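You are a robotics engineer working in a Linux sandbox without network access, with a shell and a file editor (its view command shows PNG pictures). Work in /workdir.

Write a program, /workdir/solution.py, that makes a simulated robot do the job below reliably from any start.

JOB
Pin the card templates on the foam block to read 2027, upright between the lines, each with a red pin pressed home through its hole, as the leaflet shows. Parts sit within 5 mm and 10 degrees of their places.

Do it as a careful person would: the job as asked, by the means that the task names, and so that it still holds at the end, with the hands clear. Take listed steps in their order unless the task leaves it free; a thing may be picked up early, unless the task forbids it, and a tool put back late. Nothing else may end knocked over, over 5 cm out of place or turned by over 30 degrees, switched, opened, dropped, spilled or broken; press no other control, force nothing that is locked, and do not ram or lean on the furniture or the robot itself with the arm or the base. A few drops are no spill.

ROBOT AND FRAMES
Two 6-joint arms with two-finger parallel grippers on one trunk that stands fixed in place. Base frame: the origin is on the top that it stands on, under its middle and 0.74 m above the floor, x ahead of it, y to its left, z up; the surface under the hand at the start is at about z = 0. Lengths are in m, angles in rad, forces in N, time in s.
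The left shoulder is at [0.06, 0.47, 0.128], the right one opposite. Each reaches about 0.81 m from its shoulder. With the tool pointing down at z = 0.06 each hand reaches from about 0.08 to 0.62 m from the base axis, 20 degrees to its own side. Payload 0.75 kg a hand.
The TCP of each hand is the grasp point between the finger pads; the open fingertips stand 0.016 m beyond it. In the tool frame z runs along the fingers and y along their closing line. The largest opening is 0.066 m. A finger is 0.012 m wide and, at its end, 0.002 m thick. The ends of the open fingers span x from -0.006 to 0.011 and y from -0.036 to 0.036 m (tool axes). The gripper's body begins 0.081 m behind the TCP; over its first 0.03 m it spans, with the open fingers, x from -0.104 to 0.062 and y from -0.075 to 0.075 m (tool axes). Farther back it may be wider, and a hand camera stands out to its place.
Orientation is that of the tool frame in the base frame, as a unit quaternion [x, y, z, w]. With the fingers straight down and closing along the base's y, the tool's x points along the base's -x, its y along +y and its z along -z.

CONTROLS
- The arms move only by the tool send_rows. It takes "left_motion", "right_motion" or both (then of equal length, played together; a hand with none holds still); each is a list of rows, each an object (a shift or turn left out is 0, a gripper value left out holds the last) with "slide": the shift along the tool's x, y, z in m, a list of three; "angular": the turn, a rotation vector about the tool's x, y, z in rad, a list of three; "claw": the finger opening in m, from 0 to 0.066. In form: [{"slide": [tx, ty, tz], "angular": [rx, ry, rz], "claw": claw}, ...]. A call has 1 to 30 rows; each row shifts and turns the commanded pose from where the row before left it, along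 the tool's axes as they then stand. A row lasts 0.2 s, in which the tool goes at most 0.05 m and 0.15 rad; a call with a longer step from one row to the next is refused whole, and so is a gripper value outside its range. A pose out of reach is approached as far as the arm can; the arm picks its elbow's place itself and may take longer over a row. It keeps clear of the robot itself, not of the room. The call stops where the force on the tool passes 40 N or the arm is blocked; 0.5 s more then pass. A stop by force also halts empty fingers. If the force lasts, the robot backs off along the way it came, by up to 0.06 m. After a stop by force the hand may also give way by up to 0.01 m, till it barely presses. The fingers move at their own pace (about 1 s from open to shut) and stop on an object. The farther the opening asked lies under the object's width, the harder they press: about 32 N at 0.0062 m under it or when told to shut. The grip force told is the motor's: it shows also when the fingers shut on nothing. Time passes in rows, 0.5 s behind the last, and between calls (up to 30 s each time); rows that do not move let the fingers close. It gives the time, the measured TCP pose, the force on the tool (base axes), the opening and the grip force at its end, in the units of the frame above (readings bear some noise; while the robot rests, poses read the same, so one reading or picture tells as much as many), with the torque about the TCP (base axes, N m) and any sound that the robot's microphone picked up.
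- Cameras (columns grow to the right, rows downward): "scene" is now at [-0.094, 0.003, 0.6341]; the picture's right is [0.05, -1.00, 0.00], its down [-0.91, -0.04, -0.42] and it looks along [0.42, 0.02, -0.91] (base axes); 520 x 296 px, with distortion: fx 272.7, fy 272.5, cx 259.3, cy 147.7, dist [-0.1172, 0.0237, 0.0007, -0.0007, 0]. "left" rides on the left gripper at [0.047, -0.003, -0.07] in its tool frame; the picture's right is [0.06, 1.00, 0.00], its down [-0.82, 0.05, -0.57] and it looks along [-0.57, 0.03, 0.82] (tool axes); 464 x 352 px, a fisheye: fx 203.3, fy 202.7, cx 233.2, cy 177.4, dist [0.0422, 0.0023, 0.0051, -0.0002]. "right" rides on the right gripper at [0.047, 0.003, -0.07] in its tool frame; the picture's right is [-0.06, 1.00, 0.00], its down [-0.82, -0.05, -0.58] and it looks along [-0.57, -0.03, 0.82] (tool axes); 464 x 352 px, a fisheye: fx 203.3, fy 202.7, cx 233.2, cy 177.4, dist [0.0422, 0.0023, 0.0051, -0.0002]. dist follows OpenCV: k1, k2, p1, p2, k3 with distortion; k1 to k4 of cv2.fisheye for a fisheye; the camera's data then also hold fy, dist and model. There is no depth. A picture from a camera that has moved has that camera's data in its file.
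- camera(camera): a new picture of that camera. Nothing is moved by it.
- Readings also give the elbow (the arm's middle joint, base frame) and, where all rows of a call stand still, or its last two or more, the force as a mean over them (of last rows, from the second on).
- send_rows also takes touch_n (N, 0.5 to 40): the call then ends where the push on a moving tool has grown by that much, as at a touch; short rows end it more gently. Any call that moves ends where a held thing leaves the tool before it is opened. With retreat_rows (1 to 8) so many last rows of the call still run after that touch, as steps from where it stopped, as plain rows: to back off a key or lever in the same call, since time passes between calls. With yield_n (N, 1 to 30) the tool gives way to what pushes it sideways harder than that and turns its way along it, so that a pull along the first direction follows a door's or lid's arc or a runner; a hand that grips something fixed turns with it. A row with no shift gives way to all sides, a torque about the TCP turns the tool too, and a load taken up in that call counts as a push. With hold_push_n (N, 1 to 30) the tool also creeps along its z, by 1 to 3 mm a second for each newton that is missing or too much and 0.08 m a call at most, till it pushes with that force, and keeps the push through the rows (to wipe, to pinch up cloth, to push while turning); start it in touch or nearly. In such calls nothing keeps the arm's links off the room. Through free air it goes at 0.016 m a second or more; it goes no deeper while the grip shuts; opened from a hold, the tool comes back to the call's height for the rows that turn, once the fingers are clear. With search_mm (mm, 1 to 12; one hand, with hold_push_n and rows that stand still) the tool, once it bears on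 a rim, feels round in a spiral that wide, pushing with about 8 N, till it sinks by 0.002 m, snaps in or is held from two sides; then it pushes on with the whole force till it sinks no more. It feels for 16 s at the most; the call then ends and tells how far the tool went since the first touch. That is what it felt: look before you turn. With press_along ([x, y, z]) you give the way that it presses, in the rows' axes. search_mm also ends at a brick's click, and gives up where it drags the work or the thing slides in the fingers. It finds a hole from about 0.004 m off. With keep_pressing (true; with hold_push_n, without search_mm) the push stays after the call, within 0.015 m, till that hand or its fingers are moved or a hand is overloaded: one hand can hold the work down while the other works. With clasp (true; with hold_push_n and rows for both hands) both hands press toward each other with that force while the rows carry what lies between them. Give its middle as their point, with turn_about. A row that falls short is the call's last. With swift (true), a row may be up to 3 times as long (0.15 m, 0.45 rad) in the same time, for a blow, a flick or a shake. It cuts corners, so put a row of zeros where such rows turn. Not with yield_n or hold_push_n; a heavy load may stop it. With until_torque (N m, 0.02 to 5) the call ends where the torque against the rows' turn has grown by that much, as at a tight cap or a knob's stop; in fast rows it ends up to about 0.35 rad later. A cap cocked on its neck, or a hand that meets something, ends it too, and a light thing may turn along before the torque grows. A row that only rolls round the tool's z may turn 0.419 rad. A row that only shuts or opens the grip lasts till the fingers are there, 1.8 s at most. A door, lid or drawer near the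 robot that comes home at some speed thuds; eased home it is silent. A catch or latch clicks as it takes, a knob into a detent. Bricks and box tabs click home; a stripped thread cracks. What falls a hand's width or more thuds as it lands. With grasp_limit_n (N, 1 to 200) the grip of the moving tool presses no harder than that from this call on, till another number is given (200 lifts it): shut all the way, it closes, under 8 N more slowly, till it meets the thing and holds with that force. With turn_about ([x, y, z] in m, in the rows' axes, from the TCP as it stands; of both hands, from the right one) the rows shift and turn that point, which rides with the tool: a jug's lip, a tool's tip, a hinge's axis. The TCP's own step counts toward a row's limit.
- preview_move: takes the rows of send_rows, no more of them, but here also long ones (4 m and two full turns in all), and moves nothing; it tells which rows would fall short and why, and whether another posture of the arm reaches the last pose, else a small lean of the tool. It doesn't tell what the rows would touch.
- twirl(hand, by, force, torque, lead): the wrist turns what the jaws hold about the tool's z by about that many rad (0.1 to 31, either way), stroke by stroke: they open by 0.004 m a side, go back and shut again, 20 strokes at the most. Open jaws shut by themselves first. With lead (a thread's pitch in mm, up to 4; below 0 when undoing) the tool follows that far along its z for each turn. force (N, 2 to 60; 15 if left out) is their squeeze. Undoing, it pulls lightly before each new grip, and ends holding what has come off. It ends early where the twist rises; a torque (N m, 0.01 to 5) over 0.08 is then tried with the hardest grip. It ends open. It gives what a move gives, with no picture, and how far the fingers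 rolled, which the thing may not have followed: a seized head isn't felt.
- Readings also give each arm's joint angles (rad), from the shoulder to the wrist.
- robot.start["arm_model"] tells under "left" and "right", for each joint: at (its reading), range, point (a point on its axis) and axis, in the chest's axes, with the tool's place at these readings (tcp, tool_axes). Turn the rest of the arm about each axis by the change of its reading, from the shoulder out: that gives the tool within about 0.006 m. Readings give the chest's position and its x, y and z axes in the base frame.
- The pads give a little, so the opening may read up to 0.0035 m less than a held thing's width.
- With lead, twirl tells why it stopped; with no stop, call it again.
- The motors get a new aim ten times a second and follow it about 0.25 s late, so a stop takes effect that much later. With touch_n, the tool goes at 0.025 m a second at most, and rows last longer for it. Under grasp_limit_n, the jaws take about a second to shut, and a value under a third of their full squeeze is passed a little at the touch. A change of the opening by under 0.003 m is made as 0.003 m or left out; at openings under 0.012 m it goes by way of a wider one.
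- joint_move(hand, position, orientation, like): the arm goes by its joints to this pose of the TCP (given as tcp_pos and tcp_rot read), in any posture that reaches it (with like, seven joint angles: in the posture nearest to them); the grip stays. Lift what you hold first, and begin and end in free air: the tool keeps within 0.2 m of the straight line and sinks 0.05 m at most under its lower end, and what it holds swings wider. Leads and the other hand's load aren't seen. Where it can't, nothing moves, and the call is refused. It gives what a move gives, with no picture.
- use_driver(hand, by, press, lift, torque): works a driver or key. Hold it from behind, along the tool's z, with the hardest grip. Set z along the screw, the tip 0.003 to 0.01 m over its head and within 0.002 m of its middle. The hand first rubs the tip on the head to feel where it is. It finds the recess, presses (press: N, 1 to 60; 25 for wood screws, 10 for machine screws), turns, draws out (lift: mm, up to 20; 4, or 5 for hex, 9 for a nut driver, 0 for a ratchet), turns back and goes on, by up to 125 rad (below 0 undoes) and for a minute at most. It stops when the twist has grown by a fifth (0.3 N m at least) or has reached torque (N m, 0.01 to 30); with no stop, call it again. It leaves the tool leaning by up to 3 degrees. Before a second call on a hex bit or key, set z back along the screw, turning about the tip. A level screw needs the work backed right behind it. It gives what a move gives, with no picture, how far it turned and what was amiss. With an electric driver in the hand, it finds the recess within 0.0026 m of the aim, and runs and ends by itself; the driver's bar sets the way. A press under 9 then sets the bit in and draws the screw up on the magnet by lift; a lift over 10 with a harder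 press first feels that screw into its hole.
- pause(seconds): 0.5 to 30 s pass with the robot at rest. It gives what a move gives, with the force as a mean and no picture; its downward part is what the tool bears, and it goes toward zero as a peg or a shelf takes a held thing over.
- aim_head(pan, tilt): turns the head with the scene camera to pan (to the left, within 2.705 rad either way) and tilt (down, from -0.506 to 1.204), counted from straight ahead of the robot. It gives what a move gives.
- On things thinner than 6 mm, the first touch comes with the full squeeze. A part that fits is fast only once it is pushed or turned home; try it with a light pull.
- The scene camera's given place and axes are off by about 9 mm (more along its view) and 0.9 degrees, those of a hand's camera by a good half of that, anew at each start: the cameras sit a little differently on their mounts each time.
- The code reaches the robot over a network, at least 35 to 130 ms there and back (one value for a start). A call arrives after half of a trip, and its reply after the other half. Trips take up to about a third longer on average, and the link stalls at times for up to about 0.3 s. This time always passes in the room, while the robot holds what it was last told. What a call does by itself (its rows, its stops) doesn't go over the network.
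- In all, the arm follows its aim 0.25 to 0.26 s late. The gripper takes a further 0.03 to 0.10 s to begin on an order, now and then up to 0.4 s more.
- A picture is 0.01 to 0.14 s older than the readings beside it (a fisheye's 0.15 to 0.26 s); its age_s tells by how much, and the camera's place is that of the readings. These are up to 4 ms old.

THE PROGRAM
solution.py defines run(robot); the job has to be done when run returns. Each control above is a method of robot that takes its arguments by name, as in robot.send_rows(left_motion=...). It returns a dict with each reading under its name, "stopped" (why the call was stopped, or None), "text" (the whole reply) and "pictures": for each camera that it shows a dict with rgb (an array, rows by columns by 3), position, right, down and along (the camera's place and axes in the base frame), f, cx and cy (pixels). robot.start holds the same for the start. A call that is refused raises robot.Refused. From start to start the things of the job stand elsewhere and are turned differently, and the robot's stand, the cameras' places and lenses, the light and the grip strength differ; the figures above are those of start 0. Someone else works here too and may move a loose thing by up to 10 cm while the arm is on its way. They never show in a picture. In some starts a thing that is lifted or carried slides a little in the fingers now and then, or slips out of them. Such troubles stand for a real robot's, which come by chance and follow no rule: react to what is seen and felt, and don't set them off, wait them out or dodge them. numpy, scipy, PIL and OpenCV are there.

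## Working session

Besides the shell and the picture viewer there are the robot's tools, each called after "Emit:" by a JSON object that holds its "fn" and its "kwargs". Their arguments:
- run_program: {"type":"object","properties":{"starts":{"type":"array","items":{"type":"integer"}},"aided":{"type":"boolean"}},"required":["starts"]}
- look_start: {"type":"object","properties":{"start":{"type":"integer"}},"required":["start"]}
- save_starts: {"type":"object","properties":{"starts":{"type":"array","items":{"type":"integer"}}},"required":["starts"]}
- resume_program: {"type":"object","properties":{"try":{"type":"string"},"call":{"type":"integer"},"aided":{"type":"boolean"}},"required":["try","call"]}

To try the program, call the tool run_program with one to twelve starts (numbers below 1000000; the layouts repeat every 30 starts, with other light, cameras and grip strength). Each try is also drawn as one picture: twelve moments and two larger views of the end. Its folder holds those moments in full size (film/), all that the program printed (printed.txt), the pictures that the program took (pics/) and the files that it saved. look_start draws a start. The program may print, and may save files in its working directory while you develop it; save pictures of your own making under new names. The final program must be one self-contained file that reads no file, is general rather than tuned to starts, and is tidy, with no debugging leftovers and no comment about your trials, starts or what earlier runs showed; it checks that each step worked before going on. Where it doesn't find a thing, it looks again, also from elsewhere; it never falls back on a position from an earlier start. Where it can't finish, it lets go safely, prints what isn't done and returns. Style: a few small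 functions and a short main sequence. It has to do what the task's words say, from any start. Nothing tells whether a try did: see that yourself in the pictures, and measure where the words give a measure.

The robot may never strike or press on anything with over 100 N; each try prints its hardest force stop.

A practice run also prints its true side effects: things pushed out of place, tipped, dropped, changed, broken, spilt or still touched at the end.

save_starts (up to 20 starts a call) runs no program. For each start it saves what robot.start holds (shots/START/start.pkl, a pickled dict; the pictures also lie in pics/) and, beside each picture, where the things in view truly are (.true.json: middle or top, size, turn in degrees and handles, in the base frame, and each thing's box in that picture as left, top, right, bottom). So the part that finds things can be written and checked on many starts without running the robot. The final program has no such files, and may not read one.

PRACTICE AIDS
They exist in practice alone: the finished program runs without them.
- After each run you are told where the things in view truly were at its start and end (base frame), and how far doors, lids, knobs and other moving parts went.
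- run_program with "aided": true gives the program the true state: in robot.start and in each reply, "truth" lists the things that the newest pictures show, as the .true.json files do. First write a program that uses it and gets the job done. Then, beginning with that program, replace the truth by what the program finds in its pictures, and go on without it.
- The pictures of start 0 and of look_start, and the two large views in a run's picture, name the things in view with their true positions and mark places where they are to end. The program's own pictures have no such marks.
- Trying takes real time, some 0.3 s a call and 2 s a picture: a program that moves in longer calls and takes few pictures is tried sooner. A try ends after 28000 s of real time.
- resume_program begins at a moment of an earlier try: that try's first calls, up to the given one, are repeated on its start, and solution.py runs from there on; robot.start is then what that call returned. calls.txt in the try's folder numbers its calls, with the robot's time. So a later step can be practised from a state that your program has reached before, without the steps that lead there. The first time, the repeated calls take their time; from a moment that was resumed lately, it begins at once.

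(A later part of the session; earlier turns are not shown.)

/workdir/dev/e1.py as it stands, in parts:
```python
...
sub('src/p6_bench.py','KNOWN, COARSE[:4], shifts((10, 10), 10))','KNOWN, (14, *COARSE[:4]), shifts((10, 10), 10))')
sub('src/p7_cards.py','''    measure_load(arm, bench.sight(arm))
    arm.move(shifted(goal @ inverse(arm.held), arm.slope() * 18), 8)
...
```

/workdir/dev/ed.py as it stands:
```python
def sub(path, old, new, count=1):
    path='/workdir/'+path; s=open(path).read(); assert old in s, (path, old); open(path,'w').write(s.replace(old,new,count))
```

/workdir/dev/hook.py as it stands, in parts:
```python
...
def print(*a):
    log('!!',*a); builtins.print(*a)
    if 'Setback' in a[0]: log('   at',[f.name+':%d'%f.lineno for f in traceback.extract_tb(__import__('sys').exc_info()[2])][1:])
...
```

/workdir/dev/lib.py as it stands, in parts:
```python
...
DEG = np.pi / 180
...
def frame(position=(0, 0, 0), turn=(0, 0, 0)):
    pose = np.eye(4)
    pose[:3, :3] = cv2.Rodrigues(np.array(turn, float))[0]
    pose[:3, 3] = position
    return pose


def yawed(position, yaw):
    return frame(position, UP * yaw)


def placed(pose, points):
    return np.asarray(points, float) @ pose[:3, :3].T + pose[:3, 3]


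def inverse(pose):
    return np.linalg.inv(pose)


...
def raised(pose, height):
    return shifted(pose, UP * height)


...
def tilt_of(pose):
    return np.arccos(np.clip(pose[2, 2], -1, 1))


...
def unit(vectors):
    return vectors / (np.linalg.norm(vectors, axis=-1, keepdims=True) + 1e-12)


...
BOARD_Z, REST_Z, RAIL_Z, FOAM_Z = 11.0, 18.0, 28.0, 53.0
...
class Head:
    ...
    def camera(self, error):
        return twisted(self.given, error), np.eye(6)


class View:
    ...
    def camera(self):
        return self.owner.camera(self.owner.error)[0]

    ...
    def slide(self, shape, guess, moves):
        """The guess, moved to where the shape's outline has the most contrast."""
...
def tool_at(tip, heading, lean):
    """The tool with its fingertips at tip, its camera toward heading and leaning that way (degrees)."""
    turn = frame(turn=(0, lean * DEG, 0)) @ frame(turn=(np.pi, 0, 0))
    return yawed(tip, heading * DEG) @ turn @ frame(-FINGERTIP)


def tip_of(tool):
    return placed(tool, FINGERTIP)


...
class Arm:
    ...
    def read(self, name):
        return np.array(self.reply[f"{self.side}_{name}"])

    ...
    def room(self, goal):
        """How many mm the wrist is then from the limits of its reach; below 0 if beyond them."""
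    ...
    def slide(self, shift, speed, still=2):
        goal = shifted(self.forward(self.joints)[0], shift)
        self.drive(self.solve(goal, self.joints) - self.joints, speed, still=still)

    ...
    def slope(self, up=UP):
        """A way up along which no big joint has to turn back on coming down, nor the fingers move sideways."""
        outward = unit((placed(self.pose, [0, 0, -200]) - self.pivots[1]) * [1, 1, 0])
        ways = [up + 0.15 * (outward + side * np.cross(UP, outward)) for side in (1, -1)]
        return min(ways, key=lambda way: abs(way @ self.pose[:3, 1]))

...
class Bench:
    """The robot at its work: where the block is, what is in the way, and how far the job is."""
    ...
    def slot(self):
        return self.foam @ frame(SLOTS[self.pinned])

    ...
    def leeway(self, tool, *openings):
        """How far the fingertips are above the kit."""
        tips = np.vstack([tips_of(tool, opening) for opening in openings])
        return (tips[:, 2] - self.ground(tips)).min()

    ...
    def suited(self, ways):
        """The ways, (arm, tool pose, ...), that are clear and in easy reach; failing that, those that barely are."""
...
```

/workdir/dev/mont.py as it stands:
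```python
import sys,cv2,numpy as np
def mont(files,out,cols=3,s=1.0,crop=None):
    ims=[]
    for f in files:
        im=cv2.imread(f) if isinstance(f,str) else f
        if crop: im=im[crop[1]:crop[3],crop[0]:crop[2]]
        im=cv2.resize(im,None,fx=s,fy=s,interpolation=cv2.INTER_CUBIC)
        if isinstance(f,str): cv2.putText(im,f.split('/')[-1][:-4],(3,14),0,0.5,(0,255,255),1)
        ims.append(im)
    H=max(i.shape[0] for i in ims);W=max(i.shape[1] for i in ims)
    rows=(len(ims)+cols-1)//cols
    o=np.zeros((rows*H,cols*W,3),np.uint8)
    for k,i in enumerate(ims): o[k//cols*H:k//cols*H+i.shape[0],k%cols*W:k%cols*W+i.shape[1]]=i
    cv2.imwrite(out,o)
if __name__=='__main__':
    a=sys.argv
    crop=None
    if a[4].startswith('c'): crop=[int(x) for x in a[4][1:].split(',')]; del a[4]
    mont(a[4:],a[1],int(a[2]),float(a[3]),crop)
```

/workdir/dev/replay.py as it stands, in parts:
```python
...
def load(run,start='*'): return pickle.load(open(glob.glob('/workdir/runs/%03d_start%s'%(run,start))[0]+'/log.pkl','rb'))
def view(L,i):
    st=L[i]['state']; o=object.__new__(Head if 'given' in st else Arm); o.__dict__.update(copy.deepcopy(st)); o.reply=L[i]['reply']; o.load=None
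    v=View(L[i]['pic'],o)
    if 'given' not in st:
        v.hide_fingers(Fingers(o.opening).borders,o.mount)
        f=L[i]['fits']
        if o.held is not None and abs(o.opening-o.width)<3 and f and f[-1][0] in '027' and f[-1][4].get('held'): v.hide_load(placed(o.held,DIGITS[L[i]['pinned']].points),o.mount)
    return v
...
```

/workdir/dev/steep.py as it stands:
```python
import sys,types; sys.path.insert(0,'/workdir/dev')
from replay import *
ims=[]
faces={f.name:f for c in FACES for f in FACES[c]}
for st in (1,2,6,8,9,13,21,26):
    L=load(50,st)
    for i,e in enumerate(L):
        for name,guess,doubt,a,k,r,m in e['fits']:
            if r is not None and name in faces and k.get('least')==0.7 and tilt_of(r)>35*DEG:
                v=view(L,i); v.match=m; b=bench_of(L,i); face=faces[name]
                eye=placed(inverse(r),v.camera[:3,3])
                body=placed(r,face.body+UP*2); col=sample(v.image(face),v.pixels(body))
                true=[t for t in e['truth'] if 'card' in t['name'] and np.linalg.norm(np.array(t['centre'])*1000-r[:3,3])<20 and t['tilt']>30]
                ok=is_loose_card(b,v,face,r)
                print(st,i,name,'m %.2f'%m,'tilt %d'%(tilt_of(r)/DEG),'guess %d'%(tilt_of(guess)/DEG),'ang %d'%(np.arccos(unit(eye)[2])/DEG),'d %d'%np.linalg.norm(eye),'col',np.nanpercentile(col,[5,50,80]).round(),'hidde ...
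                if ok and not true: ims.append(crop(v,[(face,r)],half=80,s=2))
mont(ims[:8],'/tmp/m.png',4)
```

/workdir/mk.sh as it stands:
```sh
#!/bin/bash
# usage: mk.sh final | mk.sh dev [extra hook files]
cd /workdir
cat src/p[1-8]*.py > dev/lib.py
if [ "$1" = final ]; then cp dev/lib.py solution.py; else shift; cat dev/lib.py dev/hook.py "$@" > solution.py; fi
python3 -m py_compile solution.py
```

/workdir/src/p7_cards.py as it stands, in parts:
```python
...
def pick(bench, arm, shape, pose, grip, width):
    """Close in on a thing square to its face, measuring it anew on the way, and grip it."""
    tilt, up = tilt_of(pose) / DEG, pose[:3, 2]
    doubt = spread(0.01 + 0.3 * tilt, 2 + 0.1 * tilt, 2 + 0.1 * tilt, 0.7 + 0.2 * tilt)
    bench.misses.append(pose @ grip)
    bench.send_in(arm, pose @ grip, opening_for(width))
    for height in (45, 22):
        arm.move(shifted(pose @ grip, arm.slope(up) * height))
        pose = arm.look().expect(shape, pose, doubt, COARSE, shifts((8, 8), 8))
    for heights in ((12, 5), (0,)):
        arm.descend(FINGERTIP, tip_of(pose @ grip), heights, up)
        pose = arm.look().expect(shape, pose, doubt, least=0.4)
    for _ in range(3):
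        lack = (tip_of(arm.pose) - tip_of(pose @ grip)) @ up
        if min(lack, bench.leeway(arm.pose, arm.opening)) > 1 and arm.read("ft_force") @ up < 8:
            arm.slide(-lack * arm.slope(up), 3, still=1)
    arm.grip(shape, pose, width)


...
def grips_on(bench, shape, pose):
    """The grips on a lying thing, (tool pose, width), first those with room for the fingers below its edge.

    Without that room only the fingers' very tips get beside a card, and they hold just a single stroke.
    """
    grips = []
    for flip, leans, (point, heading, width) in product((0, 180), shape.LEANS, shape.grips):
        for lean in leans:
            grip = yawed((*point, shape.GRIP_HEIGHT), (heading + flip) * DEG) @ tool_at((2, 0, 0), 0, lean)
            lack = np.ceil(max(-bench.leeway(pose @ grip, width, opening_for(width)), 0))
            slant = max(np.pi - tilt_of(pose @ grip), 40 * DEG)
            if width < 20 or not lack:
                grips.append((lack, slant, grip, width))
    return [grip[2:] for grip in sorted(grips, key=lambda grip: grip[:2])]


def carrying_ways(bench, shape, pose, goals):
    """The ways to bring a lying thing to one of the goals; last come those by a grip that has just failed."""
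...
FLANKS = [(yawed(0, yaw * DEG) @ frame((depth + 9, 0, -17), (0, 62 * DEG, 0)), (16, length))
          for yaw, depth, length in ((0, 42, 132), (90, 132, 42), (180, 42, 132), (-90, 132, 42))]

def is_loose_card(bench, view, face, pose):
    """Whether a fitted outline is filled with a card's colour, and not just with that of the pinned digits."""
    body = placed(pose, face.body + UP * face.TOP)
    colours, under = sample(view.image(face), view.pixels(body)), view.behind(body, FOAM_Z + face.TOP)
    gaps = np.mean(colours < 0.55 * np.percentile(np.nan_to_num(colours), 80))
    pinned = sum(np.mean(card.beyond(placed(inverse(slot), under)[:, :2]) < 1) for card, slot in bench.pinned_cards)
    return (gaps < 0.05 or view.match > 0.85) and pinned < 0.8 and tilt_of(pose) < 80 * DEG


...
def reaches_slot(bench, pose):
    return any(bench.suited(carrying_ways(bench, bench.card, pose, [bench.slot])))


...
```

```bash
cd /workdir && cat dev/replay.py; python3 - <<'E'
import json
T=json.load(open('/workdir/start0/pics/000_scene.true.json')) if __import__('os').path.exists('/workdir/start0/pics/000_scene.true.json') else json.load(open(__import__('glob').glob('/workdir/shots/*/pics/*scene*.true.json')[0]))
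print(json.dumps(T)[:3000])
E
```

```text
import sys,pickle,glob,copy; sys.path.insert(0,'/workdir/dev')
from lib import *
from mont import mont
np.set_printoptions(precision=2,suppress=True,linewidth=200)
def load(run,start='*'): return pickle.load(open(glob.glob('/workdir/runs/%03d_start%s'%(run,start))[0]+'/log.pkl','rb'))
def view(L,i):
    st=L[i]['state']; o=object.__new__(Head if 'given' in st else Arm); o.__dict__.update(copy.deepcopy(st)); o.reply=L[i]['reply']; o.load=None
    v=View(L[i]['pic'],o)
    if 'given' not in st:
        v.hide_fingers(Fingers(o.opening).borders,o.mount)
        f=L[i]['fits']
        if o.held is not None and abs(o.opening-o.width)<3 and f and f[-1][0] in '027' and f[-1][4].get('held'): v.hide_load(placed(o.held,DIGITS[L[i]['pinned']].points),o.mount)
    return v
def bench_of(L,i):
    b=object.__new__(Bench); b.foam=L[i].get('foam'); b.pinned=L[i].get('pinned',0); b.setbacks=0; return b
def show(p):
    if p is None: return 'None'
    return '(%.1f %.1f %.1f | %.1f %.1f %.1f)'%(*p[:3,3],*Rotation.from_matrix(p[:3,:3]).as_euler('xyz',degrees=True))
def crop(v,items,half=36,s=6,centre=None):
    cam=v.camera; px=[v.trace(sh,p,cam,1.5)[3] for sh,p in items]
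    c=np.round(px[0].mean(0) if centre is None else centre).astype(int)-half
    im=cv2.warpAffine(v.lens['rgb'][...,::-1].copy(),np.array([[s,0,-c[0]*s],[0,s,-c[1]*s]],float),(2*half*s,)*2,flags=cv2.INTER_CUBIC)
    for q,col in zip(px,[(0,255,0),(255,255,0),(255,0,255)]):
        for u in np.round((q-c)*s).astype(int): cv2.circle(im,tuple(u.tolist()),1 if s>3 else 0,col,-1)
    return im
{"time_s": 0.0, "things": [{"name": "punched card two", "centre": [0.245, 0.182, 0.019], "size": [0.046, 0.059, 0.002], "yaw": -90.0, "tilt": 0, "foot_top_z": [0.018, 0.02], "box": [188, 120, 205, 137]}, {"name": "punched card nought", "centre": [0.141, 0.182, 0.019], "size": [0.045, 0.058, 0.002], "yaw": -90.0, "tilt": 0, "foot_top_z": [0.018, 0.02], "box": [185, 151, 201, 172]}, {"name": "punched card two", "centre": [0.141, 0.258, 0.019], "size": [0.046, 0.059, 0.002], "yaw": -90.0, "tilt": 0, "foot_top_z": [0.018, 0.02], "box": [156, 151, 175, 172]}, {"name": "punched card seven", "centre": [0.245, 0.258, 0.019], "size": [0.046, 0.058, 0.002], "yaw": -90.0, "tilt": 0, "foot_top_z": [0.018, 0.02], "box": [165, 120, 180, 138]}, {"name": "red push pin", "centre": [0.153, -0.186, 0.029], "size": [0.013, 0.013, 0.032], "yaw": -90.0, "tilt": 0, "foot_top_z": [0.013, 0.046], "box": [326, 151, 333, 159]}, {"name": "red push pin", "centre": [0.153, -0.214, 0.029], "size": [0.013, 0.013, 0.032], "yaw": -90.0, "tilt": 0, "foot_top_z": [0.013, 0.046], "box": [337, 151, 343, 158]}, {"name": "red push pin", "centre": [0.153, -0.242, 0.029], "size": [0.013, 0.013, 0.032], "yaw": -90.0, "tilt": 0, "foot_top_z": [0.013, 0.046], "box": [346, 151, 354, 158]}, {"name": "red push pin", "centre": [0.153, -0.27, 0.029], "size": [0.013, 0.013, 0.032], "yaw": -90.0, "tilt": 0, "foot_top_z": [0.013, 0.046],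 "box": [356, 151, 363, 158]}, {"name": "template leaflet", "centre": [0.456, -0.03, 0.133], "size": [0.42, 0.193, 0.265], "yaw": -94.0, "tilt": 0, "foot_top_z": [0.0, 0.265], "box": [193, -11, 359, 103]}, {"name": "template work board", "centre": [0.193, 0.0, 0.014], "size": [0.6, 0.27, 0.028], "yaw": -90.0, "tilt": 0, "foot_top_z": [0.0, 0.028], "box": [147, 107, 373, 193]}, {"name": "ruled foam block", "centre": [0.131, 0.0, 0.032], "size": [0.264, 0.084, 0.042], "yaw": -90.0, "tilt": 0, "foot_top_z": [0.011, 0.053], "box": [207, 146, 313, 180]}]}
```

```bash
cd /workdir && cat dev/same.py; grep -v "^    v" runs/050_start8/log.txt | sed -n '/set_down left 2/,$p' | head -60 | cut -c1-170; ls shots | head -50
```

```text
import sys,types,pickle,importlib.util,numpy as np
def mod(p):
    s=importlib.util.spec_from_file_location('m',p); m=importlib.util.module_from_spec(s); s.loader.exec_module(m); return m
start=pickle.load(open('/workdir/shots/1000/start.pkl','rb'))
def plan(m):
    b=m.Bench(types.SimpleNamespace(start=start)); out={}
    for bx,by in [(131,0),(131,50),(131,-50),(181,50),(181,0),(231,-100),(231,100)]:
        b.foam=m.frame((bx,by,m.FOAM_Z))
        for n,rests in enumerate([[(114,182),(10,258)],[(10,182)],[(114,182),(10,258)],[(114,258)]]):
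            b.pinned=n; b.emptied=[np.array([bx+x,by+y,18.]) for x,y in [(114,182),(10,182),(10,258)][:n]]
            for r in rests+b.emptied*(n==3):
                pose=b.foam@m.frame((*r,m.REST_Z-m.FOAM_Z)) if len(r)==2 else None
                poses=[pose] if pose is not None else b.rest_places[:1]
                for pose in poses:
                    relays=[p for p in b.rest_places if m.reaches_slot(b,p)]+b.spare_places
                    W=next(b.suited(m.carrying_ways(b,b.card,pose,[b.slot,*relays])),None)
                    out[bx,by,n,tuple(pose[:2,3].round())]=W and (W[0].side,W[3].round(2).tolist(),W[4],W[5].round(1).tolist())
    return out
A,B=plan(mod('/workdir/old/c17/solution_final.py')),plan(mod('/workdir/dev/lib.py'))
print(len(A),len(B),[k for k in A if A[k]!=B.get(k,0)])
  set_down left 2 (114.5 177.0 -35.0 | 0.0 0.0 -90.0) call 141
  found card 2 (113.0 177.5 -35.0 | 0.0 0.0 -89.7)
  pick right 2 w 44 h-89 l20 call 159
  miss [-0.2 -0.8 -1. ] F [-0.1  1.2  0.6]
  grip 48.0 9.5
  #174 stopped in row 4 (right hand): the held thing left the tool; the commanded pose is now the measured one
!! Setback with 2 digits pinned: stopped in row 4 (right hand): the held thing left the tool; the commanded pose is now the measured one.
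   at ['work:1563', 'work:1419', 'g:1500', 'lay_card:1176', 'lift:1013', 'slide:658', 'drive:651', 'send:1490', 'send:642']
SLOT 2 call 186 t 310
  found card 2 (114.1 176.9 -35.1 | -0.0 -0.0 -90.0)
     true two [131  44  54] -89 0; nought [131 -19  54] 86 180; two [246 129  19] 180 0; seven [245 208  19] -90 0; block [131 -50  32] -90 0
  pick left 2 w 58.6 h0 l20 call 192
  miss [-1.2  0.5 -0.1] F [ 0.7 -0.9  1.8]
  grip 58.2 8.6
  set_down left 2 (114.5 177.0 -35.0 | 0.0 0.0 -90.0) call 206
  found card 2 (113.4 176.2 -35.0 | 0.0 0.0 -89.3)
     true two [131  44  54] -89 0; nought [131 -19  54] 86 180; two [245 129  19] -180 0; seven [245 208  19] -90 0; block [131 -50  32] -90 0
  pick right 2 w 44 h-88 l20 call 222
  miss [ 0.6 -2.2 -4.2] F [ 3.6  8.9 -1.6]
  grip 48.0 9.7
  #236 stopped in row 4 (right hand): the held thing left the tool; the commanded pose is now the measured one
!! Setback with 2 digits pinned: stopped in row 4 (right hand): the held thing left the tool; the commanded pose is now the measured one.
   at ['work:1563', 'work:1419', 'g:1500', 'lay_card:1176', 'lift:1013', 'slide:658', 'drive:651', 'send:1490', 'send:642']
SLOT 2 call 248 t 418
  found card 2 (114.4 177.4 -35.1 | 0.0 -0.0 -88.0)
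     true two [131  44  54] -89 0; nought [131 -19  54] 86 180; two [246 129  19] -179 0; seven [245 208  19] -90 0; block [131 -50  32] -90 0
  pick left 2 w 58.6 h2 l19 call 254
  miss [ 0.1  0.2 -0.3] F [ 0.3 -0.3  1.7]
  grip 57.9 9.3
  set_down left 2 (114.5 177.0 -35.0 | 0.0 0.0 -90.0) call 268
  found card 2 (112.3 177.0 -35.0 | 0.0 -0.0 -89.9)
     true two [131  44  54] -89 0; nought [131 -19  54] 86 180; two [245 129  19] 180 0; seven [245 208  19] -90 0; block [131 -50  32] -90 0
  pick right 2 w 44 h-89 l20 call 284
  miss [-0.1 -1.6 -4.1] F [ 2.9 10.   0.5]
  grip 48.0 9.4
  #298 stopped in row 6 (right hand): the held thing left the tool; the commanded pose is now the measured one
!! Setback with 2 digits pinned: stopped in row 6 (right hand): the held thing left the tool; the commanded pose is now the measured one.
   at ['work:1563', 'work:1419', 'g:1500', 'lay_card:1176', 'lift:1013', 'slide:658', 'drive:651', 'send:1490', 'send:642']
SLOT 2 call 310 t 526
  found card 2 (112.8 176.6 -35.1 | -0.0 -0.0 -90.0)
     true two [131  44  54] -89 0; nought [131 -19  54] 86 180; two [245 129  19] 180 0; seven [245 208  19] -90 0; block [131 -50  32] -90 0
  pick left 2 w 58.6 h0 l19 call 316
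  miss [ 0.6 -0.1  0.1] F [1.2 0.  2.5]
  grip 57.9 8.9
  inhand shift (-0.3 1.4 0.9 | -0.7 0.4 -0.1) 57.9
  set_down left 2 (114.5 177.0 -35.0 | 0.0 0.0 -90.0) call 330
  found card 2 (114.5 176.5 -35.0 | 0.0 -0.0 -89.2)
     true two [131  44  54] -89 0; nought [131 -19  54] 86 180; two [247 128  19] -180 0; seven [245 208  19] -90 0; block [131 -50  32] -90 0
  pick right 2 w 44 h-88 l20 call 346
  miss [1.2 0.9 0.5] F [0.2 0.9 1.8]
  grip 42.9 9.7
  inhand shift (-2.2 0.9 0.8 | 0.2 1.0 1.2) 42.9
 DROP 2 (52.3 38.0 47.5 | 0.0 0.0 -7.4)
!! Setback with 2 digits pinned: test drop.
   at ['work:1563', 'work:1419', 'g:1500', 'lay_card:1182', 'place_card:1555']
 GAVE UP 2
     true two [131  44  54] -89 0; nought [131 -19  54] 86 180; two [248 128  34] -178 0; seven [245 208  19] -90 0; block [131 -50  32] -90 0
SLOT 3 call 377 t 638
  found card 7 (113.7 254.2 -35.0 | -0.0 0.0 0.2)
  pick left 7 w 46 h0 l20 call 383
0
1
10
1000
1001
1002
1003
1004
1005
1006
1007
1008
1009
1010
1011
1012
1013
1014
1015
1016
1017
1018
1019
1020
1021
1022
1023
1024
1025
1026
1027
1028
1029
1030
1031
1032
1033
1034
1035
1036
1037
1038
1039
1040
1041
1042
1043
1044
1045
1046
```

```bash
cd /workdir && mkdir -p old/c18 && cp -r src old/c18/ && python3 - <<'E'
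import sys; sys.path.insert(0,'dev')
from ed import sub
P='src/p7_cards.py'
sub(P,'''          for yaw, depth, length in ((0, 42, 132), (90, 132, 42), (180, 42, 132), (-90, 132, 42))]''',
'''          for yaw, depth, length in ((0, 42, 132), (90, 132, 42), (-90, 132, 42))]''')
sub(P,'''    """Whether a fitted outline is filled with a card's colour, and not just with that of the pinned digits."""
''','''    """Whether a fitted outline faces the camera and is filled with a card's colour that is not a pinned digit's."""
    facing = unit(placed(inverse(pose), view.camera[:3, 3]))[2] > 0.4
    steepest = 80 if view.match > 0.8 else 45
''')
sub(P,'''    return (gaps < 0.05 or view.match > 0.85) and pinned < 0.8 and tilt_of(pose) < 80 * DEG''',
'''    return facing and (gaps < 0.05 or view.match > 0.85) and pinned < 0.8 and tilt_of(pose) < steepest * DEG''')
sub(P,'''        lack = (tip_of(arm.pose) - tip_of(pose @ grip)) @ up
        if min(lack, bench.leeway(arm.pose, arm.opening)) > 1 and arm.read("ft_force") @ up < 8:
            arm.slide(-lack * arm.slope(up), 3, still=1)
''','''        lack = (tip_of(arm.pose) - tip_of(pose @ grip)) @ up
        free = bench.leeway(arm.pose, arm.opening) > 1 and arm.read("ft_force") @ up < 8
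        if free and not -2.5 <= lack <= 1:
            arm.slide(-lack * arm.slope(up), 3, still=1)
''')
sub(P,'''    Without that room only the fingers' very tips get beside a card, and they hold just a single stroke.
    """
    grips = []
    for flip, leans, (point, heading, width) in product((0, 180), shape.LEANS, shape.grips):
        for lean in leans:
''','''    Without that room only the fingers' very tips get beside a card, and they hold just a single stroke.
    Fingers that would close right beside a rest lean far, so as not to catch it with their heels.
    """
    grips = []
    for flip, leans, (point, heading, width) in product((0, 180), shape.LEANS, shape.grips):
        beside_rest = bench.leeway(pose @ yawed((*point, 1), (heading + flip) * DEG) @ tool_at((-12, 0, 0), 0, 0), width) < 2
        for lean in sorted(leans, reverse=True) if beside_rest and width > 20 else leans:
''')
E
./mk.sh dev; python3 dev/same.py; python3 dev/steep.py | grep -c . ; python3 dev/steep.py | grep "True false\|False TRUE"; cat dev/lean3.py | head -30
```

```text
49 49 [(131, 50, 3, (np.float64(247.0), np.float64(236.0))), (131, -50, 3, (np.float64(247.0), np.float64(136.0))), (231, -100, 3, (np.float64(347.0), np.float64(86.0))), (231, 100, 3, (np.float64(347.0), np.float64(286.0)))]
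38
import sys,time,types; sys.path.insert(0,'/workdir/dev')
from replay import *
import lib
exec(sys.argv[1])
def tool_txt(t):
    z=-t[:3,2]; return 'h%d l%d'%(np.arctan2(z[1],z[0])/DEG,np.arccos(z[2])/DEG)
rng=np.random.default_rng(1)
start=pickle.load(open('/workdir/shots/1000/start.pkl','rb'))
b=Bench(types.SimpleNamespace(start=start))
def propped(card,side,along,tilt,spin):
    yaw,depth={0:(0,42),1:(90,132)}[side]
    rail={0:52,1:147}[side]
    R=frame((0,0,0),(0,tilt*DEG,0))@yawed(0,spin*DEG)
    P=placed(R,card.points); z=BOARD_Z-P[:,2].min()
    top=min(FOAM_Z,z+P[:,2].max())
    x=max(depth+(top-z)/np.tan(tilt*DEG), rail+(RAIL_Z-z)/np.tan(tilt*DEG))
    return yawed(0,yaw*DEG)@frame((x,along,z-FOAM_Z))@R
ok=0;n=0
for k in range(int(sys.argv[2])):
    bx,by=[(131,0),(131,0),(131,0),(131,50),(131,-50),(181,50),(181,0),(231,-100),(231,100)][rng.integers(9)]
    b.foam=frame((bx,by,FOAM_Z)); b.pinned=int(rng.integers(1,4)); side=int(rng.random()<0.4)
    along=rng.uniform(-30,30) if side else rng.uniform(SLOTS[b.pinned][1]+10,120)
    tilt=rng.uniform(50,72); spin=rng.normal(0,18)-90*side
    pose=b.foam@propped(b.card,side,along,tilt,spin)
    t=time.time()
    W=next(b.suited(carrying_ways(b,b.card,pose,[b.slot,*b.spare_places])),None); n+=1; ok+=W is not None
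    s='none'
    if W: arm,_,_,grip,width,goal,_=W; s='%s w%s at %s world %s rel %s goal %s'%(arm.side,width,tip_of(grip).round(),tool_txt(pose@grip),tool_txt(grip),show(inverse(b.foam)@goal)[:-1].replace('.0',''))
    print((bx,by),b.card.name,'side',side,'%d t%d s%d'%(along,tilt,spin),s,'%.1fs'%(time.time()-t))
print(ok,n)Traceback (most recent call last):
  File "/workdir/dev/steep.py", line 17, in <module>
    mont(ims[:8],'/tmp/m.png',4)
    ~~~~^^^^^^^^^^^^^^^^^^^^^^^^
  File "/workdir/dev/mont.py", line 10, in mont
    H=max(i.shape[0] for i in ims);W=max(i.shape[1] for i in ims)
ValueError: max() iterable argument is empty
Traceback (most recent call last):
  File "/workdir/dev/steep.py", line 17, in <module>
    mont(ims[:8],'/tmp/m.png',4)
    ~~~~^^^^^^^^^^^^^^^^^^^^^^^^
  File "/workdir/dev/mont.py", line 10, in mont
    H=max(i.shape[0] for i in ims);W=max(i.shape[1] for i in ims)
ValueError: max() iterable argument is empty
```

```bash
cd /workdir && python3 - <<'E'
import sys; sys.path.insert(0,'dev')
from ed import sub
P='src/p7_cards.py'
sub(P,'''        beside_rest = bench.leeway(pose @ yawed((*point, 1), (heading + flip) * DEG) @ tool_at((-12, 0, 0), 0, 0), width) < 2
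        for lean in sorted(leans, reverse=True) if beside_rest and width > 20 else leans:
            grip = yawed((*point, shape.GRIP_HEIGHT), (heading + flip) * DEG) @ tool_at((2, 0, 0), 0, lean)
''','''        spot = yawed((*point, shape.GRIP_HEIGHT), (heading + flip) * DEG)
        cramped = width > 20 and bench.leeway(pose @ spot @ tool_at((-12, 0, 0), 0, 0), width - 4) < 0
        for lean in sorted(leans, reverse=True) if cramped else leans:
            grip = spot @ tool_at((2, 0, 0), 0, lean)
''')
E
./mk.sh dev; python3 dev/same.py; cat > dev/ho.py <<'E'
import sys,types,pickle,glob,json; sys.path.insert(0,'/workdir/dev')
from replay import *
def tool_txt(t):
    z=-t[:3,2]; return 'h%d l%d'%(np.arctan2(z[1],z[0])/DEG,round(np.arccos(z[2])/DEG))
for s in range(1000,1030):
    start=pickle.load(open('/workdir/shots/%d/start.pkl'%s,'rb'))
    T=json.load(open(glob.glob('/workdir/shots/%d/pics/*scene*.true.json'%s)[0]))['things']
    B=[t for t in T if 'block' in t['name']][0]
    b=Bench(types.SimpleNamespace(start=start))
    b.foam=yawed((B['centre'][0]*1000,B['centre'][1]*1000,FOAM_Z),(B['yaw']+90)*DEG)
    out=[]
    for n,r in ((2,(10,258)),(3,(114,258))):
        b.pinned=n; b.emptied=[placed(b.foam,(x,y,-35)) for x,y in [(114,182),(10,182),(10,258)][:n]]
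        pose=b.foam@frame((*r,REST_Z-FOAM_Z))
        if reaches_slot(b,pose): out.append('direct'); continue
        R=[p for p in b.rest_places if reaches_slot(b,p)]
        W=next(b.suited(carrying_ways(b,b.card,R[0],[b.slot])),None) if R else None
        out.append(W and '%s w%s %s room %d/%d'%(W[0].side,W[4],tool_txt(R[0]@W[3]),W[0].room(raised(R[0]@W[3],40)),W[0].room(raised(b.slot@W[3],40))))
    print(s%30,B['centre'][:2],B['yaw'],out)
E
python3 dev/ho.py
```

```text
49 49 [(131, 50, 3, (np.float64(247.0), np.float64(236.0))), (131, -50, 3, (np.float64(247.0), np.float64(136.0))), (231, -100, 3, (np.float64(347.0), np.float64(86.0))), (231, 100, 3, (np.float64(347.0), np.float64(286.0)))]
10 [0.231, -0.1] -90.0 ['direct', 'direct']
11 [0.131, -0.05] -90.0 ['direct', 'right w46 h-89 l34 room 72/129']
12 [0.131, 0.0] -90.0 ['direct', 'right w46 h-89 l34 room 37/116']
13 [0.131, 0.0] -90.0 ['direct', 'right w46 h-89 l34 room 37/116']
14 [0.131, 0.0] -90.0 ['direct', 'right w46 h-89 l34 room 37/116']
15 [0.181, 0.0] -90.0 ['direct', 'direct']
16 [0.131, 0.0] -90.0 ['direct', 'right w46 h-89 l34 room 37/116']
17 [0.131, 0.0] -90.0 ['direct', 'right w46 h-89 l34 room 37/116']
18 [0.131, 0.05] -90.0 ['direct', 'direct']
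19 [0.131, 0.0] -90.0 ['direct', 'right w46 h-89 l34 room 37/116']
20 [0.131, 0.0] -90.0 ['direct', 'right w46 h-89 l34 room 37/116']
21 [0.181, 0.0] -90.0 ['direct', 'direct']
22 [0.181, 0.0] -90.0 ['direct', 'direct']
23 [0.131, 0.05] -90.0 ['direct', 'direct']
24 [0.131, 0.05] -90.0 ['direct', 'direct']
25 [0.231, 0.05] -90.0 ['direct', 'direct']
26 [0.231, 0.1] -90.0 ['direct', 'direct']
27 [0.131, 0.0] -90.0 ['direct', 'right w46 h-89 l34 room 37/116']
28 [0.131, 0.05] -90.0 ['direct', 'direct']
29 [0.231, 0.05] -90.0 ['direct', 'direct']
0 [0.131, 0.0] -90.0 ['direct', 'right w46 h-89 l34 room 37/116']
1 [0.131, 0.0] -90.0 ['direct', 'right w46 h-89 l34 room 37/116']
2 [0.231, -0.1] -90.0 ['direct', 'direct']
3 [0.131, 0.0] -90.0 ['direct', 'right w46 h-89 l34 room 37/116']
4 [0.131, 0.0] -90.0 ['direct', 'right w46 h-89 l34 room 37/116']
5 [0.131, 0.0] -90.0 ['direct', 'right w46 h-89 l34 room 37/116']
6 [0.181, 0.05] -90.0 ['direct', 'direct']
7 [0.131, 0.0] -90.0 ['direct', 'right w46 h-89 l34 room 37/116']
8 [0.131, -0.05] -90.0 ['direct', 'right w46 h-89 l34 room 72/129']
9 [0.131, 0.05] -90.0 ['direct', 'direct']
```

```bash
cd /workdir && ./mk.sh dev && awk 'length>120{print FILENAME": "FNR": "length}' src/*.py; tail -c 300 solution.py
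```

```text
ned, call',SPY[0].n))
_run=run
def run(robot):
    t=time.process_time(); SPY[0]=Spy(robot)
    try: _run(SPY[0])
    finally:
        pickle.dump(LOG,open('log.pkl','wb')); pickle.dump(SENDS,open('sends.pkl','wb')); log('END cpu',round(time.process_time()-t),'views',len(LOG),'t %.0f'%SPY[0].clock)
```

Emit:
{"fn": "run_program", "kwargs": {"starts": [188,191,218,221,162,163,166,167,169,170,190,182]}}

```text
start 188: the program ran to its end; ended at 663 s after 428 calls; force stops 0; side effects: none; picture: runs/051_start188/film.png
truly, at the start (base frame, m): punched card two middle [0.245, 0.132, 0.019], turned -90.0 degrees; punched card nought middle [0.141, 0.132, 0.019], turned -90.0 degrees; punched card two middle [0.141, 0.208, 0.019], turned -90.0 degrees; punched card seven middle [0.245, 0.208, 0.019], turned -90.0 degrees; red push pin middle [0.153, -0.236, 0.029], turned -90.0 degrees; red push pin middle [0.153, -0.264, 0.029], turned -90.0 degrees; red push pin middle [0.153, -0.292, 0.029], turned -90.0 degrees; red push pin middle [0.153, -0.32, 0.029], turned -90.0 degrees; template leaflet middle [0.474, -0.048, 0.133], turned -93.0 degrees; template work board middle [0.193, -0.05, 0.014], turned -90.0 degrees; ruled foam block middle [0.131, -0.05, 0.032], turned -90.0 degrees
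truly, at the end (base frame, m): punched card two middle [0.131, 0.045, 0.054], turned -90.0 degrees; punched card nought middle [0.131, -0.019, 0.054], turned -88.0 degrees; punched card two middle [0.132, -0.081, 0.054], turned -90.0 degrees; punched card seven middle [0.131, -0.143, 0.054], turned -89.0 degrees; red push pin middle [0.131, -0.149, 0.056], turned -115.0 degrees; red push pin middle [0.125, -0.081, 0.056], turned -117.0 degrees; red push pin middle [0.153, -0.018, 0.056], turned -101.0 degrees; red push pin middle [0.125, 0.045, 0.056], turned -101.0 degrees; template work board middle [0.193, -0.05, 0.014], turned -90.0 degrees; ruled foam block middle [0.131, -0.049, 0.032], turned -90.0 degrees; template leaflet middle [0.474, -0.048, 0.133], turned -93.0 degrees
All four digits are pinned upright.

start 191: the program ran to its end; ended at 659 s after 432 calls; force stops 0; side effects: none; picture: runs/051_start191/film.png
truly, at the start (base frame, m): punched card two middle [0.245, 0.132, 0.019], turned -90.0 degrees; punched card nought middle [0.141, 0.132, 0.019], turned -90.0 degrees; punched card two middle [0.141, 0.208, 0.019], turned -90.0 degrees; punched card seven middle [0.245, 0.208, 0.019], turned -90.0 degrees; red push pin middle [0.153, -0.236, 0.029], turned -90.0 degrees; red push pin middle [0.153, -0.264, 0.029], turned -90.0 degrees; red push pin middle [0.153, -0.292, 0.029], turned -90.0 degrees; red push pin middle [0.153, -0.32, 0.029], turned -90.0 degrees; template leaflet middle [0.458, -0.123, 0.133], turned -90.0 degrees; template work board middle [0.193, -0.05, 0.014], turned -90.0 degrees; ruled foam block middle [0.131, -0.05, 0.032], turned -90.0 degrees
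truly, at the end (base frame, m): punched card two middle [0.131, 0.043, 0.054], turned -92.0 degrees; punched card nought middle [0.13, -0.02, 0.054], turned -90.0 degrees; punched card two middle [0.131, -0.083, 0.054], turned -89.0 degrees; punched card seven middle [0.13, -0.144, 0.054], turned -89.0 degrees; red push pin middle [0.131, -0.15, 0.056], turned -103.0 degrees; red push pin middle [0.125, -0.082, 0.056], turned -101.0 degrees; red push pin middle [0.153, -0.019, 0.056], turned -101.0 degrees; red push pin middle [0.125, 0.044, 0.056], turned -102.0 degrees; template leaflet middle [0.458, -0.123, 0.133], turned -90.0 degrees; template work board middle [0.193, -0.05, 0.014], turned -90.0 degrees; ruled foam block middle [0.131, -0.051, 0.032], turned -90.0 degrees
All four digits are pinned upright.

start 218: the program ran to its end; ended at 688 s after 430 calls; force stops 0; side effects: none; picture: runs/051_start218/film.png
truly, at the start (base frame, m): punched card two middle [0.245, 0.132, 0.019], turned -90.0 degrees; punched card nought middle [0.141, 0.132, 0.019], turned -90.0 degrees; punched card two middle [0.141, 0.208, 0.019], turned -90.0 degrees; punched card seven middle [0.245, 0.208, 0.019], turned -90.0 degrees; red push pin middle [0.153, -0.236, 0.029], turned -90.0 degrees; red push pin middle [0.153, -0.264, 0.029], turned -90.0 degrees; red push pin middle [0.153, -0.292, 0.029], turned -90.0 degrees; red push pin middle [0.153, -0.32, 0.029], turned -90.0 degrees; template leaflet middle [0.474, -0.048, 0.133], turned -93.0 degrees; template work board middle [0.193, -0.05, 0.014], turned -90.0 degrees; ruled foam block middle [0.131, -0.05, 0.032], turned -90.0 degrees
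truly, at the end (base frame, m): punched card two middle [0.131, 0.044, 0.054], turned -90.0 degrees; punched card nought middle [0.13, -0.02, 0.054], turned -90.0 degrees; punched card two middle [0.13, -0.082, 0.054], turned -90.0 degrees; punched card seven middle [0.131, -0.144, 0.054], turned -88.0 degrees; red push pin middle [0.13, -0.15, 0.056], turned -102.0 degrees; red push pin middle [0.124, -0.082, 0.056], turned -92.0 degrees; red push pin middle [0.152, -0.019, 0.056], turned -101.0 degrees; red push pin middle [0.124, 0.044, 0.056], turned -103.0 degrees; template work board middle [0.193, -0.05, 0.014], turned -90.0 degrees; ruled foam block middle [0.13, -0.051, 0.032], turned -90.0 degrees; template leaflet middle [0.474, -0.048, 0.133], turned -93.0 degrees
All four digits are pinned upright.

start 221: the program ran to its end; ended at 677 s after 451 calls; force stops 0; side effects: none; picture: runs/051_start221/film.png
truly, at the start (base frame, m): punched card two middle [0.245, 0.132, 0.019], turned -90.0 degrees; punched card nought middle [0.141, 0.132, 0.019], turned -90.0 degrees; punched card two middle [0.141, 0.208, 0.019], turned -90.0 degrees; punched card seven middle [0.245, 0.208, 0.019], turned -90.0 degrees; red push pin middle [0.153, -0.236, 0.029], turned -90.0 degrees; red push pin middle [0.153, -0.264, 0.029], turned -90.0 degrees; red push pin middle [0.153, -0.292, 0.029], turned -90.0 degrees; red push pin middle [0.153, -0.32, 0.029], turned -90.0 degrees; template leaflet middle [0.458, -0.123, 0.133], turned -90.0 degrees; template work board middle [0.193, -0.05, 0.014], turned -90.0 degrees; ruled foam block middle [0.131, -0.05, 0.032], turned -90.0 degrees
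truly, at the end (base frame, m): punched card two middle [0.131, 0.045, 0.054], turned -90.0 degrees; punched card nought middle [0.13, -0.02, 0.054], turned -90.0 degrees; punched card two middle [0.13, -0.082, 0.054], turned -89.0 degrees; punched card seven middle [0.131, -0.144, 0.054], turned -88.0 degrees; red push pin middle [0.13, -0.15, 0.056], turned -104.0 degrees; red push pin middle [0.124, -0.082, 0.056], turned -101.0 degrees; red push pin middle [0.152, -0.019, 0.056], turned -101.0 degrees; red push pin middle [0.124, 0.044, 0.056], turned -102.0 degrees; template leaflet middle [0.458, -0.123, 0.133], turned -90.0 degrees; template work board middle [0.193, -0.05, 0.014], turned -90.0 degrees; ruled foam block middle [0.13, -0.05, 0.032], turned -90.0 degrees
All four digits are pinned upright.

start 162: the program ran to its end; ended at 601 s after 396 calls; force stops 0; side effects: none; picture: runs/051_start162/film.png
truly, at the start (base frame, m): punched card two middle [0.245, 0.182, 0.019], turned -90.0 degrees; punched card nought middle [0.141, 0.182, 0.019], turned -90.0 degrees; punched card two middle [0.141, 0.258, 0.019], turned -90.0 degrees; punched card seven middle [0.245, 0.258, 0.019], turned -90.0 degrees; red push pin middle [0.153, -0.186, 0.029], turned -90.0 degrees; red push pin middle [0.153, -0.214, 0.029], turned -90.0 degrees; red push pin middle [0.153, -0.242, 0.029], turned -90.0 degrees; red push pin middle [0.153, -0.27, 0.029], turned -90.0 degrees; template leaflet middle [0.471, 0.057, 0.133], turned -89.0 degrees; template work board middle [0.193, 0.0, 0.014], turned -90.0 degrees; ruled foam block middle [0.131, 0.0, 0.032], turned -90.0 degrees
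truly, at the end (base frame, m): punched card two middle [0.13, 0.093, 0.054], turned -90.0 degrees; punched card nought middle [0.13, 0.029, 0.054], turned -88.0 degrees; punched card two middle [0.131, -0.032, 0.054], turned -89.0 degrees; punched card seven middle [0.131, -0.094, 0.054], turned -89.0 degrees; red push pin middle [0.131, -0.1, 0.056], turned -102.0 degrees; red push pin middle [0.125, -0.032, 0.056], turned -101.0 degrees; red push pin middle [0.153, 0.031, 0.056], turned -102.0 degrees; red push pin middle [0.125, 0.094, 0.056], turned -102.0 degrees; template leaflet middle [0.471, 0.057, 0.133], turned -89.0 degrees; template work board middle [0.193, 0.0, 0.014], turned -90.0 degrees; ruled foam block middle [0.131, -0.001, 0.032], turned -90.0 degrees
All four digits are pinned upright.

start 163: the program ran to its end; ended at 590 s after 393 calls; force stops 0; side effects: none; picture: runs/051_start163/film.png
truly, at the start (base frame, m): punched card two middle [0.245, 0.182, 0.019], turned -90.0 degrees; punched card nought middle [0.141, 0.182, 0.019], turned -90.0 degrees; punched card two middle [0.141, 0.258, 0.019], turned -90.0 degrees; punched card seven middle [0.245, 0.258, 0.019], turned -90.0 degrees; red push pin middle [0.153, -0.186, 0.029], turned -90.0 degrees; red push pin middle [0.153, -0.214, 0.029], turned -90.0 degrees; red push pin middle [0.153, -0.242, 0.029], turned -90.0 degrees; red push pin middle [0.153, -0.27, 0.029], turned -90.0 degrees; template leaflet middle [0.45, -0.016, 0.133], turned -88.0 degrees; template work board middle [0.193, 0.0, 0.014], turned -90.0 degrees; ruled foam block middle [0.131, 0.0, 0.032], turned -90.0 degrees
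truly, at the end (base frame, m): punched card two middle [0.132, 0.094, 0.054], turned -89.0 degrees; punched card nought middle [0.131, 0.03, 0.054], turned -88.0 degrees; punched card two middle [0.131, -0.033, 0.054], turned -89.0 degrees; punched card seven middle [0.131, -0.094, 0.054], turned -88.0 degrees; red push pin middle [0.132, -0.1, 0.056], turned -102.0 degrees; red push pin middle [0.126, -0.032, 0.056], turned -102.0 degrees; red push pin middle [0.154, 0.031, 0.056], turned -102.0 degrees; red push pin middle [0.126, 0.094, 0.056], turned -102.0 degrees; ruled foam block middle [0.132, 0.0, 0.032], turned -90.0 degrees; template work board middle [0.193, 0.0, 0.014], turned -90.0 degrees; template leaflet middle [0.45, -0.016, 0.133], turned -88.0 degrees
All four digits are pinned upright.

start 166: the program ran to its end; ended at 601 s after 393 calls; force stops 0; side effects: none; picture: runs/051_start166/film.png
truly, at the start (base frame, m): punched card two middle [0.245, 0.182, 0.019], turned -90.0 degrees; punched card nought middle [0.141, 0.182, 0.019], turned -90.0 degrees; punched card two middle [0.141, 0.258, 0.019], turned -90.0 degrees; punched card seven middle [0.245, 0.258, 0.019], turned -90.0 degrees; red push pin middle [0.153, -0.186, 0.029], turned -90.0 degrees; red push pin middle [0.153, -0.214, 0.029], turned -90.0 degrees; red push pin middle [0.153, -0.242, 0.029], turned -90.0 degrees; red push pin middle [0.153, -0.27, 0.029], turned -90.0 degrees; template leaflet middle [0.477, -0.08, 0.133], turned -92.0 degrees; template work board middle [0.193, 0.0, 0.014], turned -90.0 degrees; ruled foam block middle [0.131, 0.0, 0.032], turned -90.0 degrees
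truly, at the end (base frame, m): punched card two middle [0.131, 0.094, 0.054], turned -89.0 degrees; punched card nought middle [0.131, 0.03, 0.054], turned -91.0 degrees; punched card two middle [0.13, -0.032, 0.054], turned -90.0 degrees; punched card seven middle [0.13, -0.094, 0.054], turned -89.0 degrees; red push pin middle [0.13, -0.1, 0.056], turned -102.0 degrees; red push pin middle [0.124, -0.032, 0.056], turned -105.0 degrees; red push pin middle [0.152, 0.031, 0.056], turned -106.0 degrees; red push pin middle [0.124, 0.094, 0.056], turned -102.0 degrees; template leaflet middle [0.477, -0.08, 0.133], turned -92.0 degrees; template work board middle [0.193, 0.0, 0.014], turned -90.0 degrees; ruled foam block middle [0.13, -0.001, 0.032], turned -90.0 degrees
All four digits are pinned upright.

start 167: the program ran to its end; ended at 656 s after 422 calls; force stops 0; side effects: none; picture: runs/051_start167/film.png
truly, at the start (base frame, m): punched card two middle [0.245, 0.182, 0.019], turned -90.0 degrees; punched card nought middle [0.141, 0.182, 0.019], turned -90.0 degrees; punched card two middle [0.141, 0.258, 0.019], turned -90.0 degrees; punched card seven middle [0.245, 0.258, 0.019], turned -90.0 degrees; red push pin middle [0.153, -0.186, 0.029], turned -90.0 degrees; red push pin middle [0.153, -0.214, 0.029], turned -90.0 degrees; red push pin middle [0.153, -0.242, 0.029], turned -90.0 degrees; red push pin middle [0.153, -0.27, 0.029], turned -90.0 degrees; template leaflet middle [0.462, -0.023, 0.133], turned -93.0 degrees; template work board middle [0.193, 0.0, 0.014], turned -90.0 degrees; ruled foam block middle [0.131, 0.0, 0.032], turned -90.0 degrees
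truly, at the end (base frame, m): punched card two middle [0.131, 0.093, 0.054], turned -89.0 degrees; punched card nought middle [0.13, 0.029, 0.054], turned -87.0 degrees; punched card two middle [0.131, -0.033, 0.054], turned -89.0 degrees; punched card seven middle [0.13, -0.096, 0.054], turned -90.0 degrees; red push pin middle [0.13, -0.1, 0.056], turned -102.0 degrees; red push pin middle [0.124, -0.032, 0.056], turned -101.0 degrees; red push pin middle [0.152, 0.031, 0.056], turned -102.0 degrees; red push pin middle [0.124, 0.094, 0.056], turned -102.0 degrees; template work board middle [0.193, 0.0, 0.014], turned -90.0 degrees; ruled foam block middle [0.13, -0.001, 0.032], turned -90.0 degrees; template leaflet middle [0.462, -0.023, 0.133], turned -93.0 degrees
All four digits are pinned upright.

start 169: the program ran to its end; ended at 610 s after 403 calls; force stops 0; side effects: none; picture: runs/051_start169/film.png
truly, at the start (base frame, m): punched card two middle [0.245, 0.182, 0.019], turned -90.0 degrees; punched card nought middle [0.141, 0.182, 0.019], turned -90.0 degrees; punched card two middle [0.141, 0.258, 0.019], turned -90.0 degrees; punched card seven middle [0.245, 0.258, 0.019], turned -90.0 degrees; red push pin middle [0.153, -0.186, 0.029], turned -90.0 degrees; red push pin middle [0.153, -0.214, 0.029], turned -90.0 degrees; red push pin middle [0.153, -0.242, 0.029], turned -90.0 degrees; red push pin middle [0.153, -0.27, 0.029], turned -90.0 degrees; template leaflet middle [0.471, -0.034, 0.133], turned -90.0 degrees; template work board middle [0.193, 0.0, 0.014], turned -90.0 degrees; ruled foam block middle [0.131, 0.0, 0.032], turned -90.0 degrees
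truly, at the end (base frame, m): punched card two middle [0.131, 0.093, 0.054], turned -89.0 degrees; punched card nought middle [0.131, 0.029, 0.054], turned -88.0 degrees; punched card two middle [0.13, -0.033, 0.054], turned -90.0 degrees; punched card seven middle [0.132, -0.095, 0.054], turned -89.0 degrees; red push pin middle [0.131, -0.1, 0.056], turned -107.0 degrees; red push pin middle [0.125, -0.032, 0.056], turned -101.0 degrees; red push pin middle [0.153, 0.031, 0.056], turned -101.0 degrees; red push pin middle [0.125, 0.094, 0.056], turned -101.0 degrees; template work board middle [0.193, 0.0, 0.014], turned -90.0 degrees; ruled foam block middle [0.131, -0.001, 0.032], turned -90.0 degrees; template leaflet middle [0.471, -0.034, 0.133], turned -90.0 degrees
All four digits are pinned upright.

start 170: the program ran to its end; ended at 621 s after 418 calls; force stops 0; side effects: none; picture: runs/051_start170/film.png
truly, at the start (base frame, m): punched card two middle [0.245, 0.182, 0.019], turned -90.0 degrees; punched card nought middle [0.141, 0.182, 0.019], turned -90.0 degrees; punched card two middle [0.141, 0.258, 0.019], turned -90.0 degrees; punched card seven middle [0.245, 0.258, 0.019], turned -90.0 degrees; red push pin middle [0.153, -0.186, 0.029], turned -90.0 degrees; red push pin middle [0.153, -0.214, 0.029], turned -90.0 degrees; red push pin middle [0.153, -0.242, 0.029], turned -90.0 degrees; red push pin middle [0.153, -0.27, 0.029], turned -90.0 degrees; template leaflet middle [0.466, -0.06, 0.133], turned -85.0 degrees; template work board middle [0.193, 0.0, 0.014], turned -90.0 degrees; ruled foam block middle [0.131, 0.0, 0.032], turned -90.0 degrees
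truly, at the end (base frame, m): punched card two middle [0.13, 0.093, 0.054], turned -92.0 degrees; punched card nought middle [0.13, 0.03, 0.054], turned -87.0 degrees; punched card two middle [0.13, -0.033, 0.054], turned -91.0 degrees; punched card seven middle [0.13, -0.095, 0.054], turned -91.0 degrees; red push pin middle [0.13, -0.1, 0.056], turned -102.0 degrees; red push pin middle [0.124, -0.032, 0.056], turned -101.0 degrees; red push pin middle [0.152, 0.031, 0.056], turned -102.0 degrees; red push pin middle [0.125, 0.094, 0.056], turned -124.0 degrees; template leaflet middle [0.466, -0.06, 0.133], turned -85.0 degrees; template work board middle [0.193, 0.0, 0.014], turned -90.0 degrees; ruled foam block middle [0.13, -0.001, 0.032], turned -90.0 degrees
All four digits are pinned upright.

start 190: the program ran to its end; ended at 645 s after 430 calls; force stops 0; side effects: none; picture: runs/051_start190/film.png
truly, at the start (base frame, m): punched card two middle [0.345, 0.082, 0.019], turned -90.0 degrees; punched card nought middle [0.241, 0.082, 0.019], turned -90.0 degrees; punched card two middle [0.241, 0.158, 0.019], turned -90.0 degrees; punched card seven middle [0.345, 0.158, 0.019], turned -90.0 degrees; red push pin middle [0.253, -0.286, 0.029], turned -90.0 degrees; red push pin middle [0.253, -0.314, 0.029], turned -90.0 degrees; red push pin middle [0.253, -0.342, 0.029], turned -90.0 degrees; red push pin middle [0.253, -0.37, 0.029], turned -90.0 degrees; ruled foam block middle [0.231, -0.1, 0.032], turned -90.0 degrees; template work board middle [0.293, -0.1, 0.014], turned -90.0 degrees; template leaflet middle [0.57, -0.138, 0.133], turned -86.0 degrees
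truly, at the end (base frame, m): punched card two middle [0.232, -0.006, 0.054], turned -90.0 degrees; punched card nought middle [0.23, -0.069, 0.054], turned -93.0 degrees; punched card two middle [0.232, -0.132, 0.054], turned -89.0 degrees; punched card seven middle [0.23, -0.196, 0.054], turned -91.0 degrees; red push pin middle [0.231, -0.2, 0.056], turned -102.0 degrees; red push pin middle [0.225, -0.132, 0.056], turned -101.0 degrees; red push pin middle [0.253, -0.069, 0.056], turned -101.0 degrees; red push pin middle [0.225, -0.006, 0.056], turned -109.0 degrees; ruled foam block middle [0.231, -0.101, 0.032], turned -90.0 degrees; template work board middle [0.293, -0.1, 0.014], turned -90.0 degrees; template leaflet middle [0.57, -0.138, 0.133], turned -86.0 degrees
All four digits are pinned upright.

start 182: the program ran to its end; ended at 616 s after 397 calls; force stops 0; side effects: none; picture: runs/051_start182/film.png
truly, at the start (base frame, m): punched card two middle [0.345, 0.082, 0.019], turned -90.0 degrees; punched card nought middle [0.241, 0.082, 0.019], turned -90.0 degrees; punched card two middle [0.241, 0.158, 0.019], turned -90.0 degrees; punched card seven middle [0.345, 0.158, 0.019], turned -90.0 degrees; red push pin middle [0.253, -0.286, 0.029], turned -90.0 degrees; red push pin middle [0.253, -0.314, 0.029], turned -90.0 degrees; red push pin middle [0.253, -0.342, 0.029], turned -90.0 degrees; red push pin middle [0.253, -0.37, 0.029], turned -90.0 degrees; template leaflet middle [0.553, -0.076, 0.133], turned -93.0 degrees; template work board middle [0.293, -0.1, 0.014], turned -90.0 degrees; ruled foam block middle [0.231, -0.1, 0.032], turned -90.0 degrees
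truly, at the end (base frame, m): punched card two middle [0.23, -0.006, 0.054], turned -89.0 degrees; punched card nought middle [0.23, -0.069, 0.054], turned -92.0 degrees; punched card two middle [0.231, -0.132, 0.054], turned -89.0 degrees; punched card seven middle [0.23, -0.194, 0.054], turned -88.0 degrees; red push pin middle [0.23, -0.2, 0.056], turned -101.0 degrees; red push pin middle [0.224, -0.132, 0.056], turned -101.0 degrees; red push pin middle [0.252, -0.069, 0.056], turned -100.0 degrees; red push pin middle [0.224, -0.006, 0.056], turned -101.0 degrees; ruled foam block middle [0.23, -0.101, 0.032], turned -90.0 degrees; template work board middle [0.293, -0.1, 0.014], turned -90.0 degrees; template leaflet middle [0.553, -0.076, 0.133], turned -93.0 degrees
All four digits are pinned upright.
```

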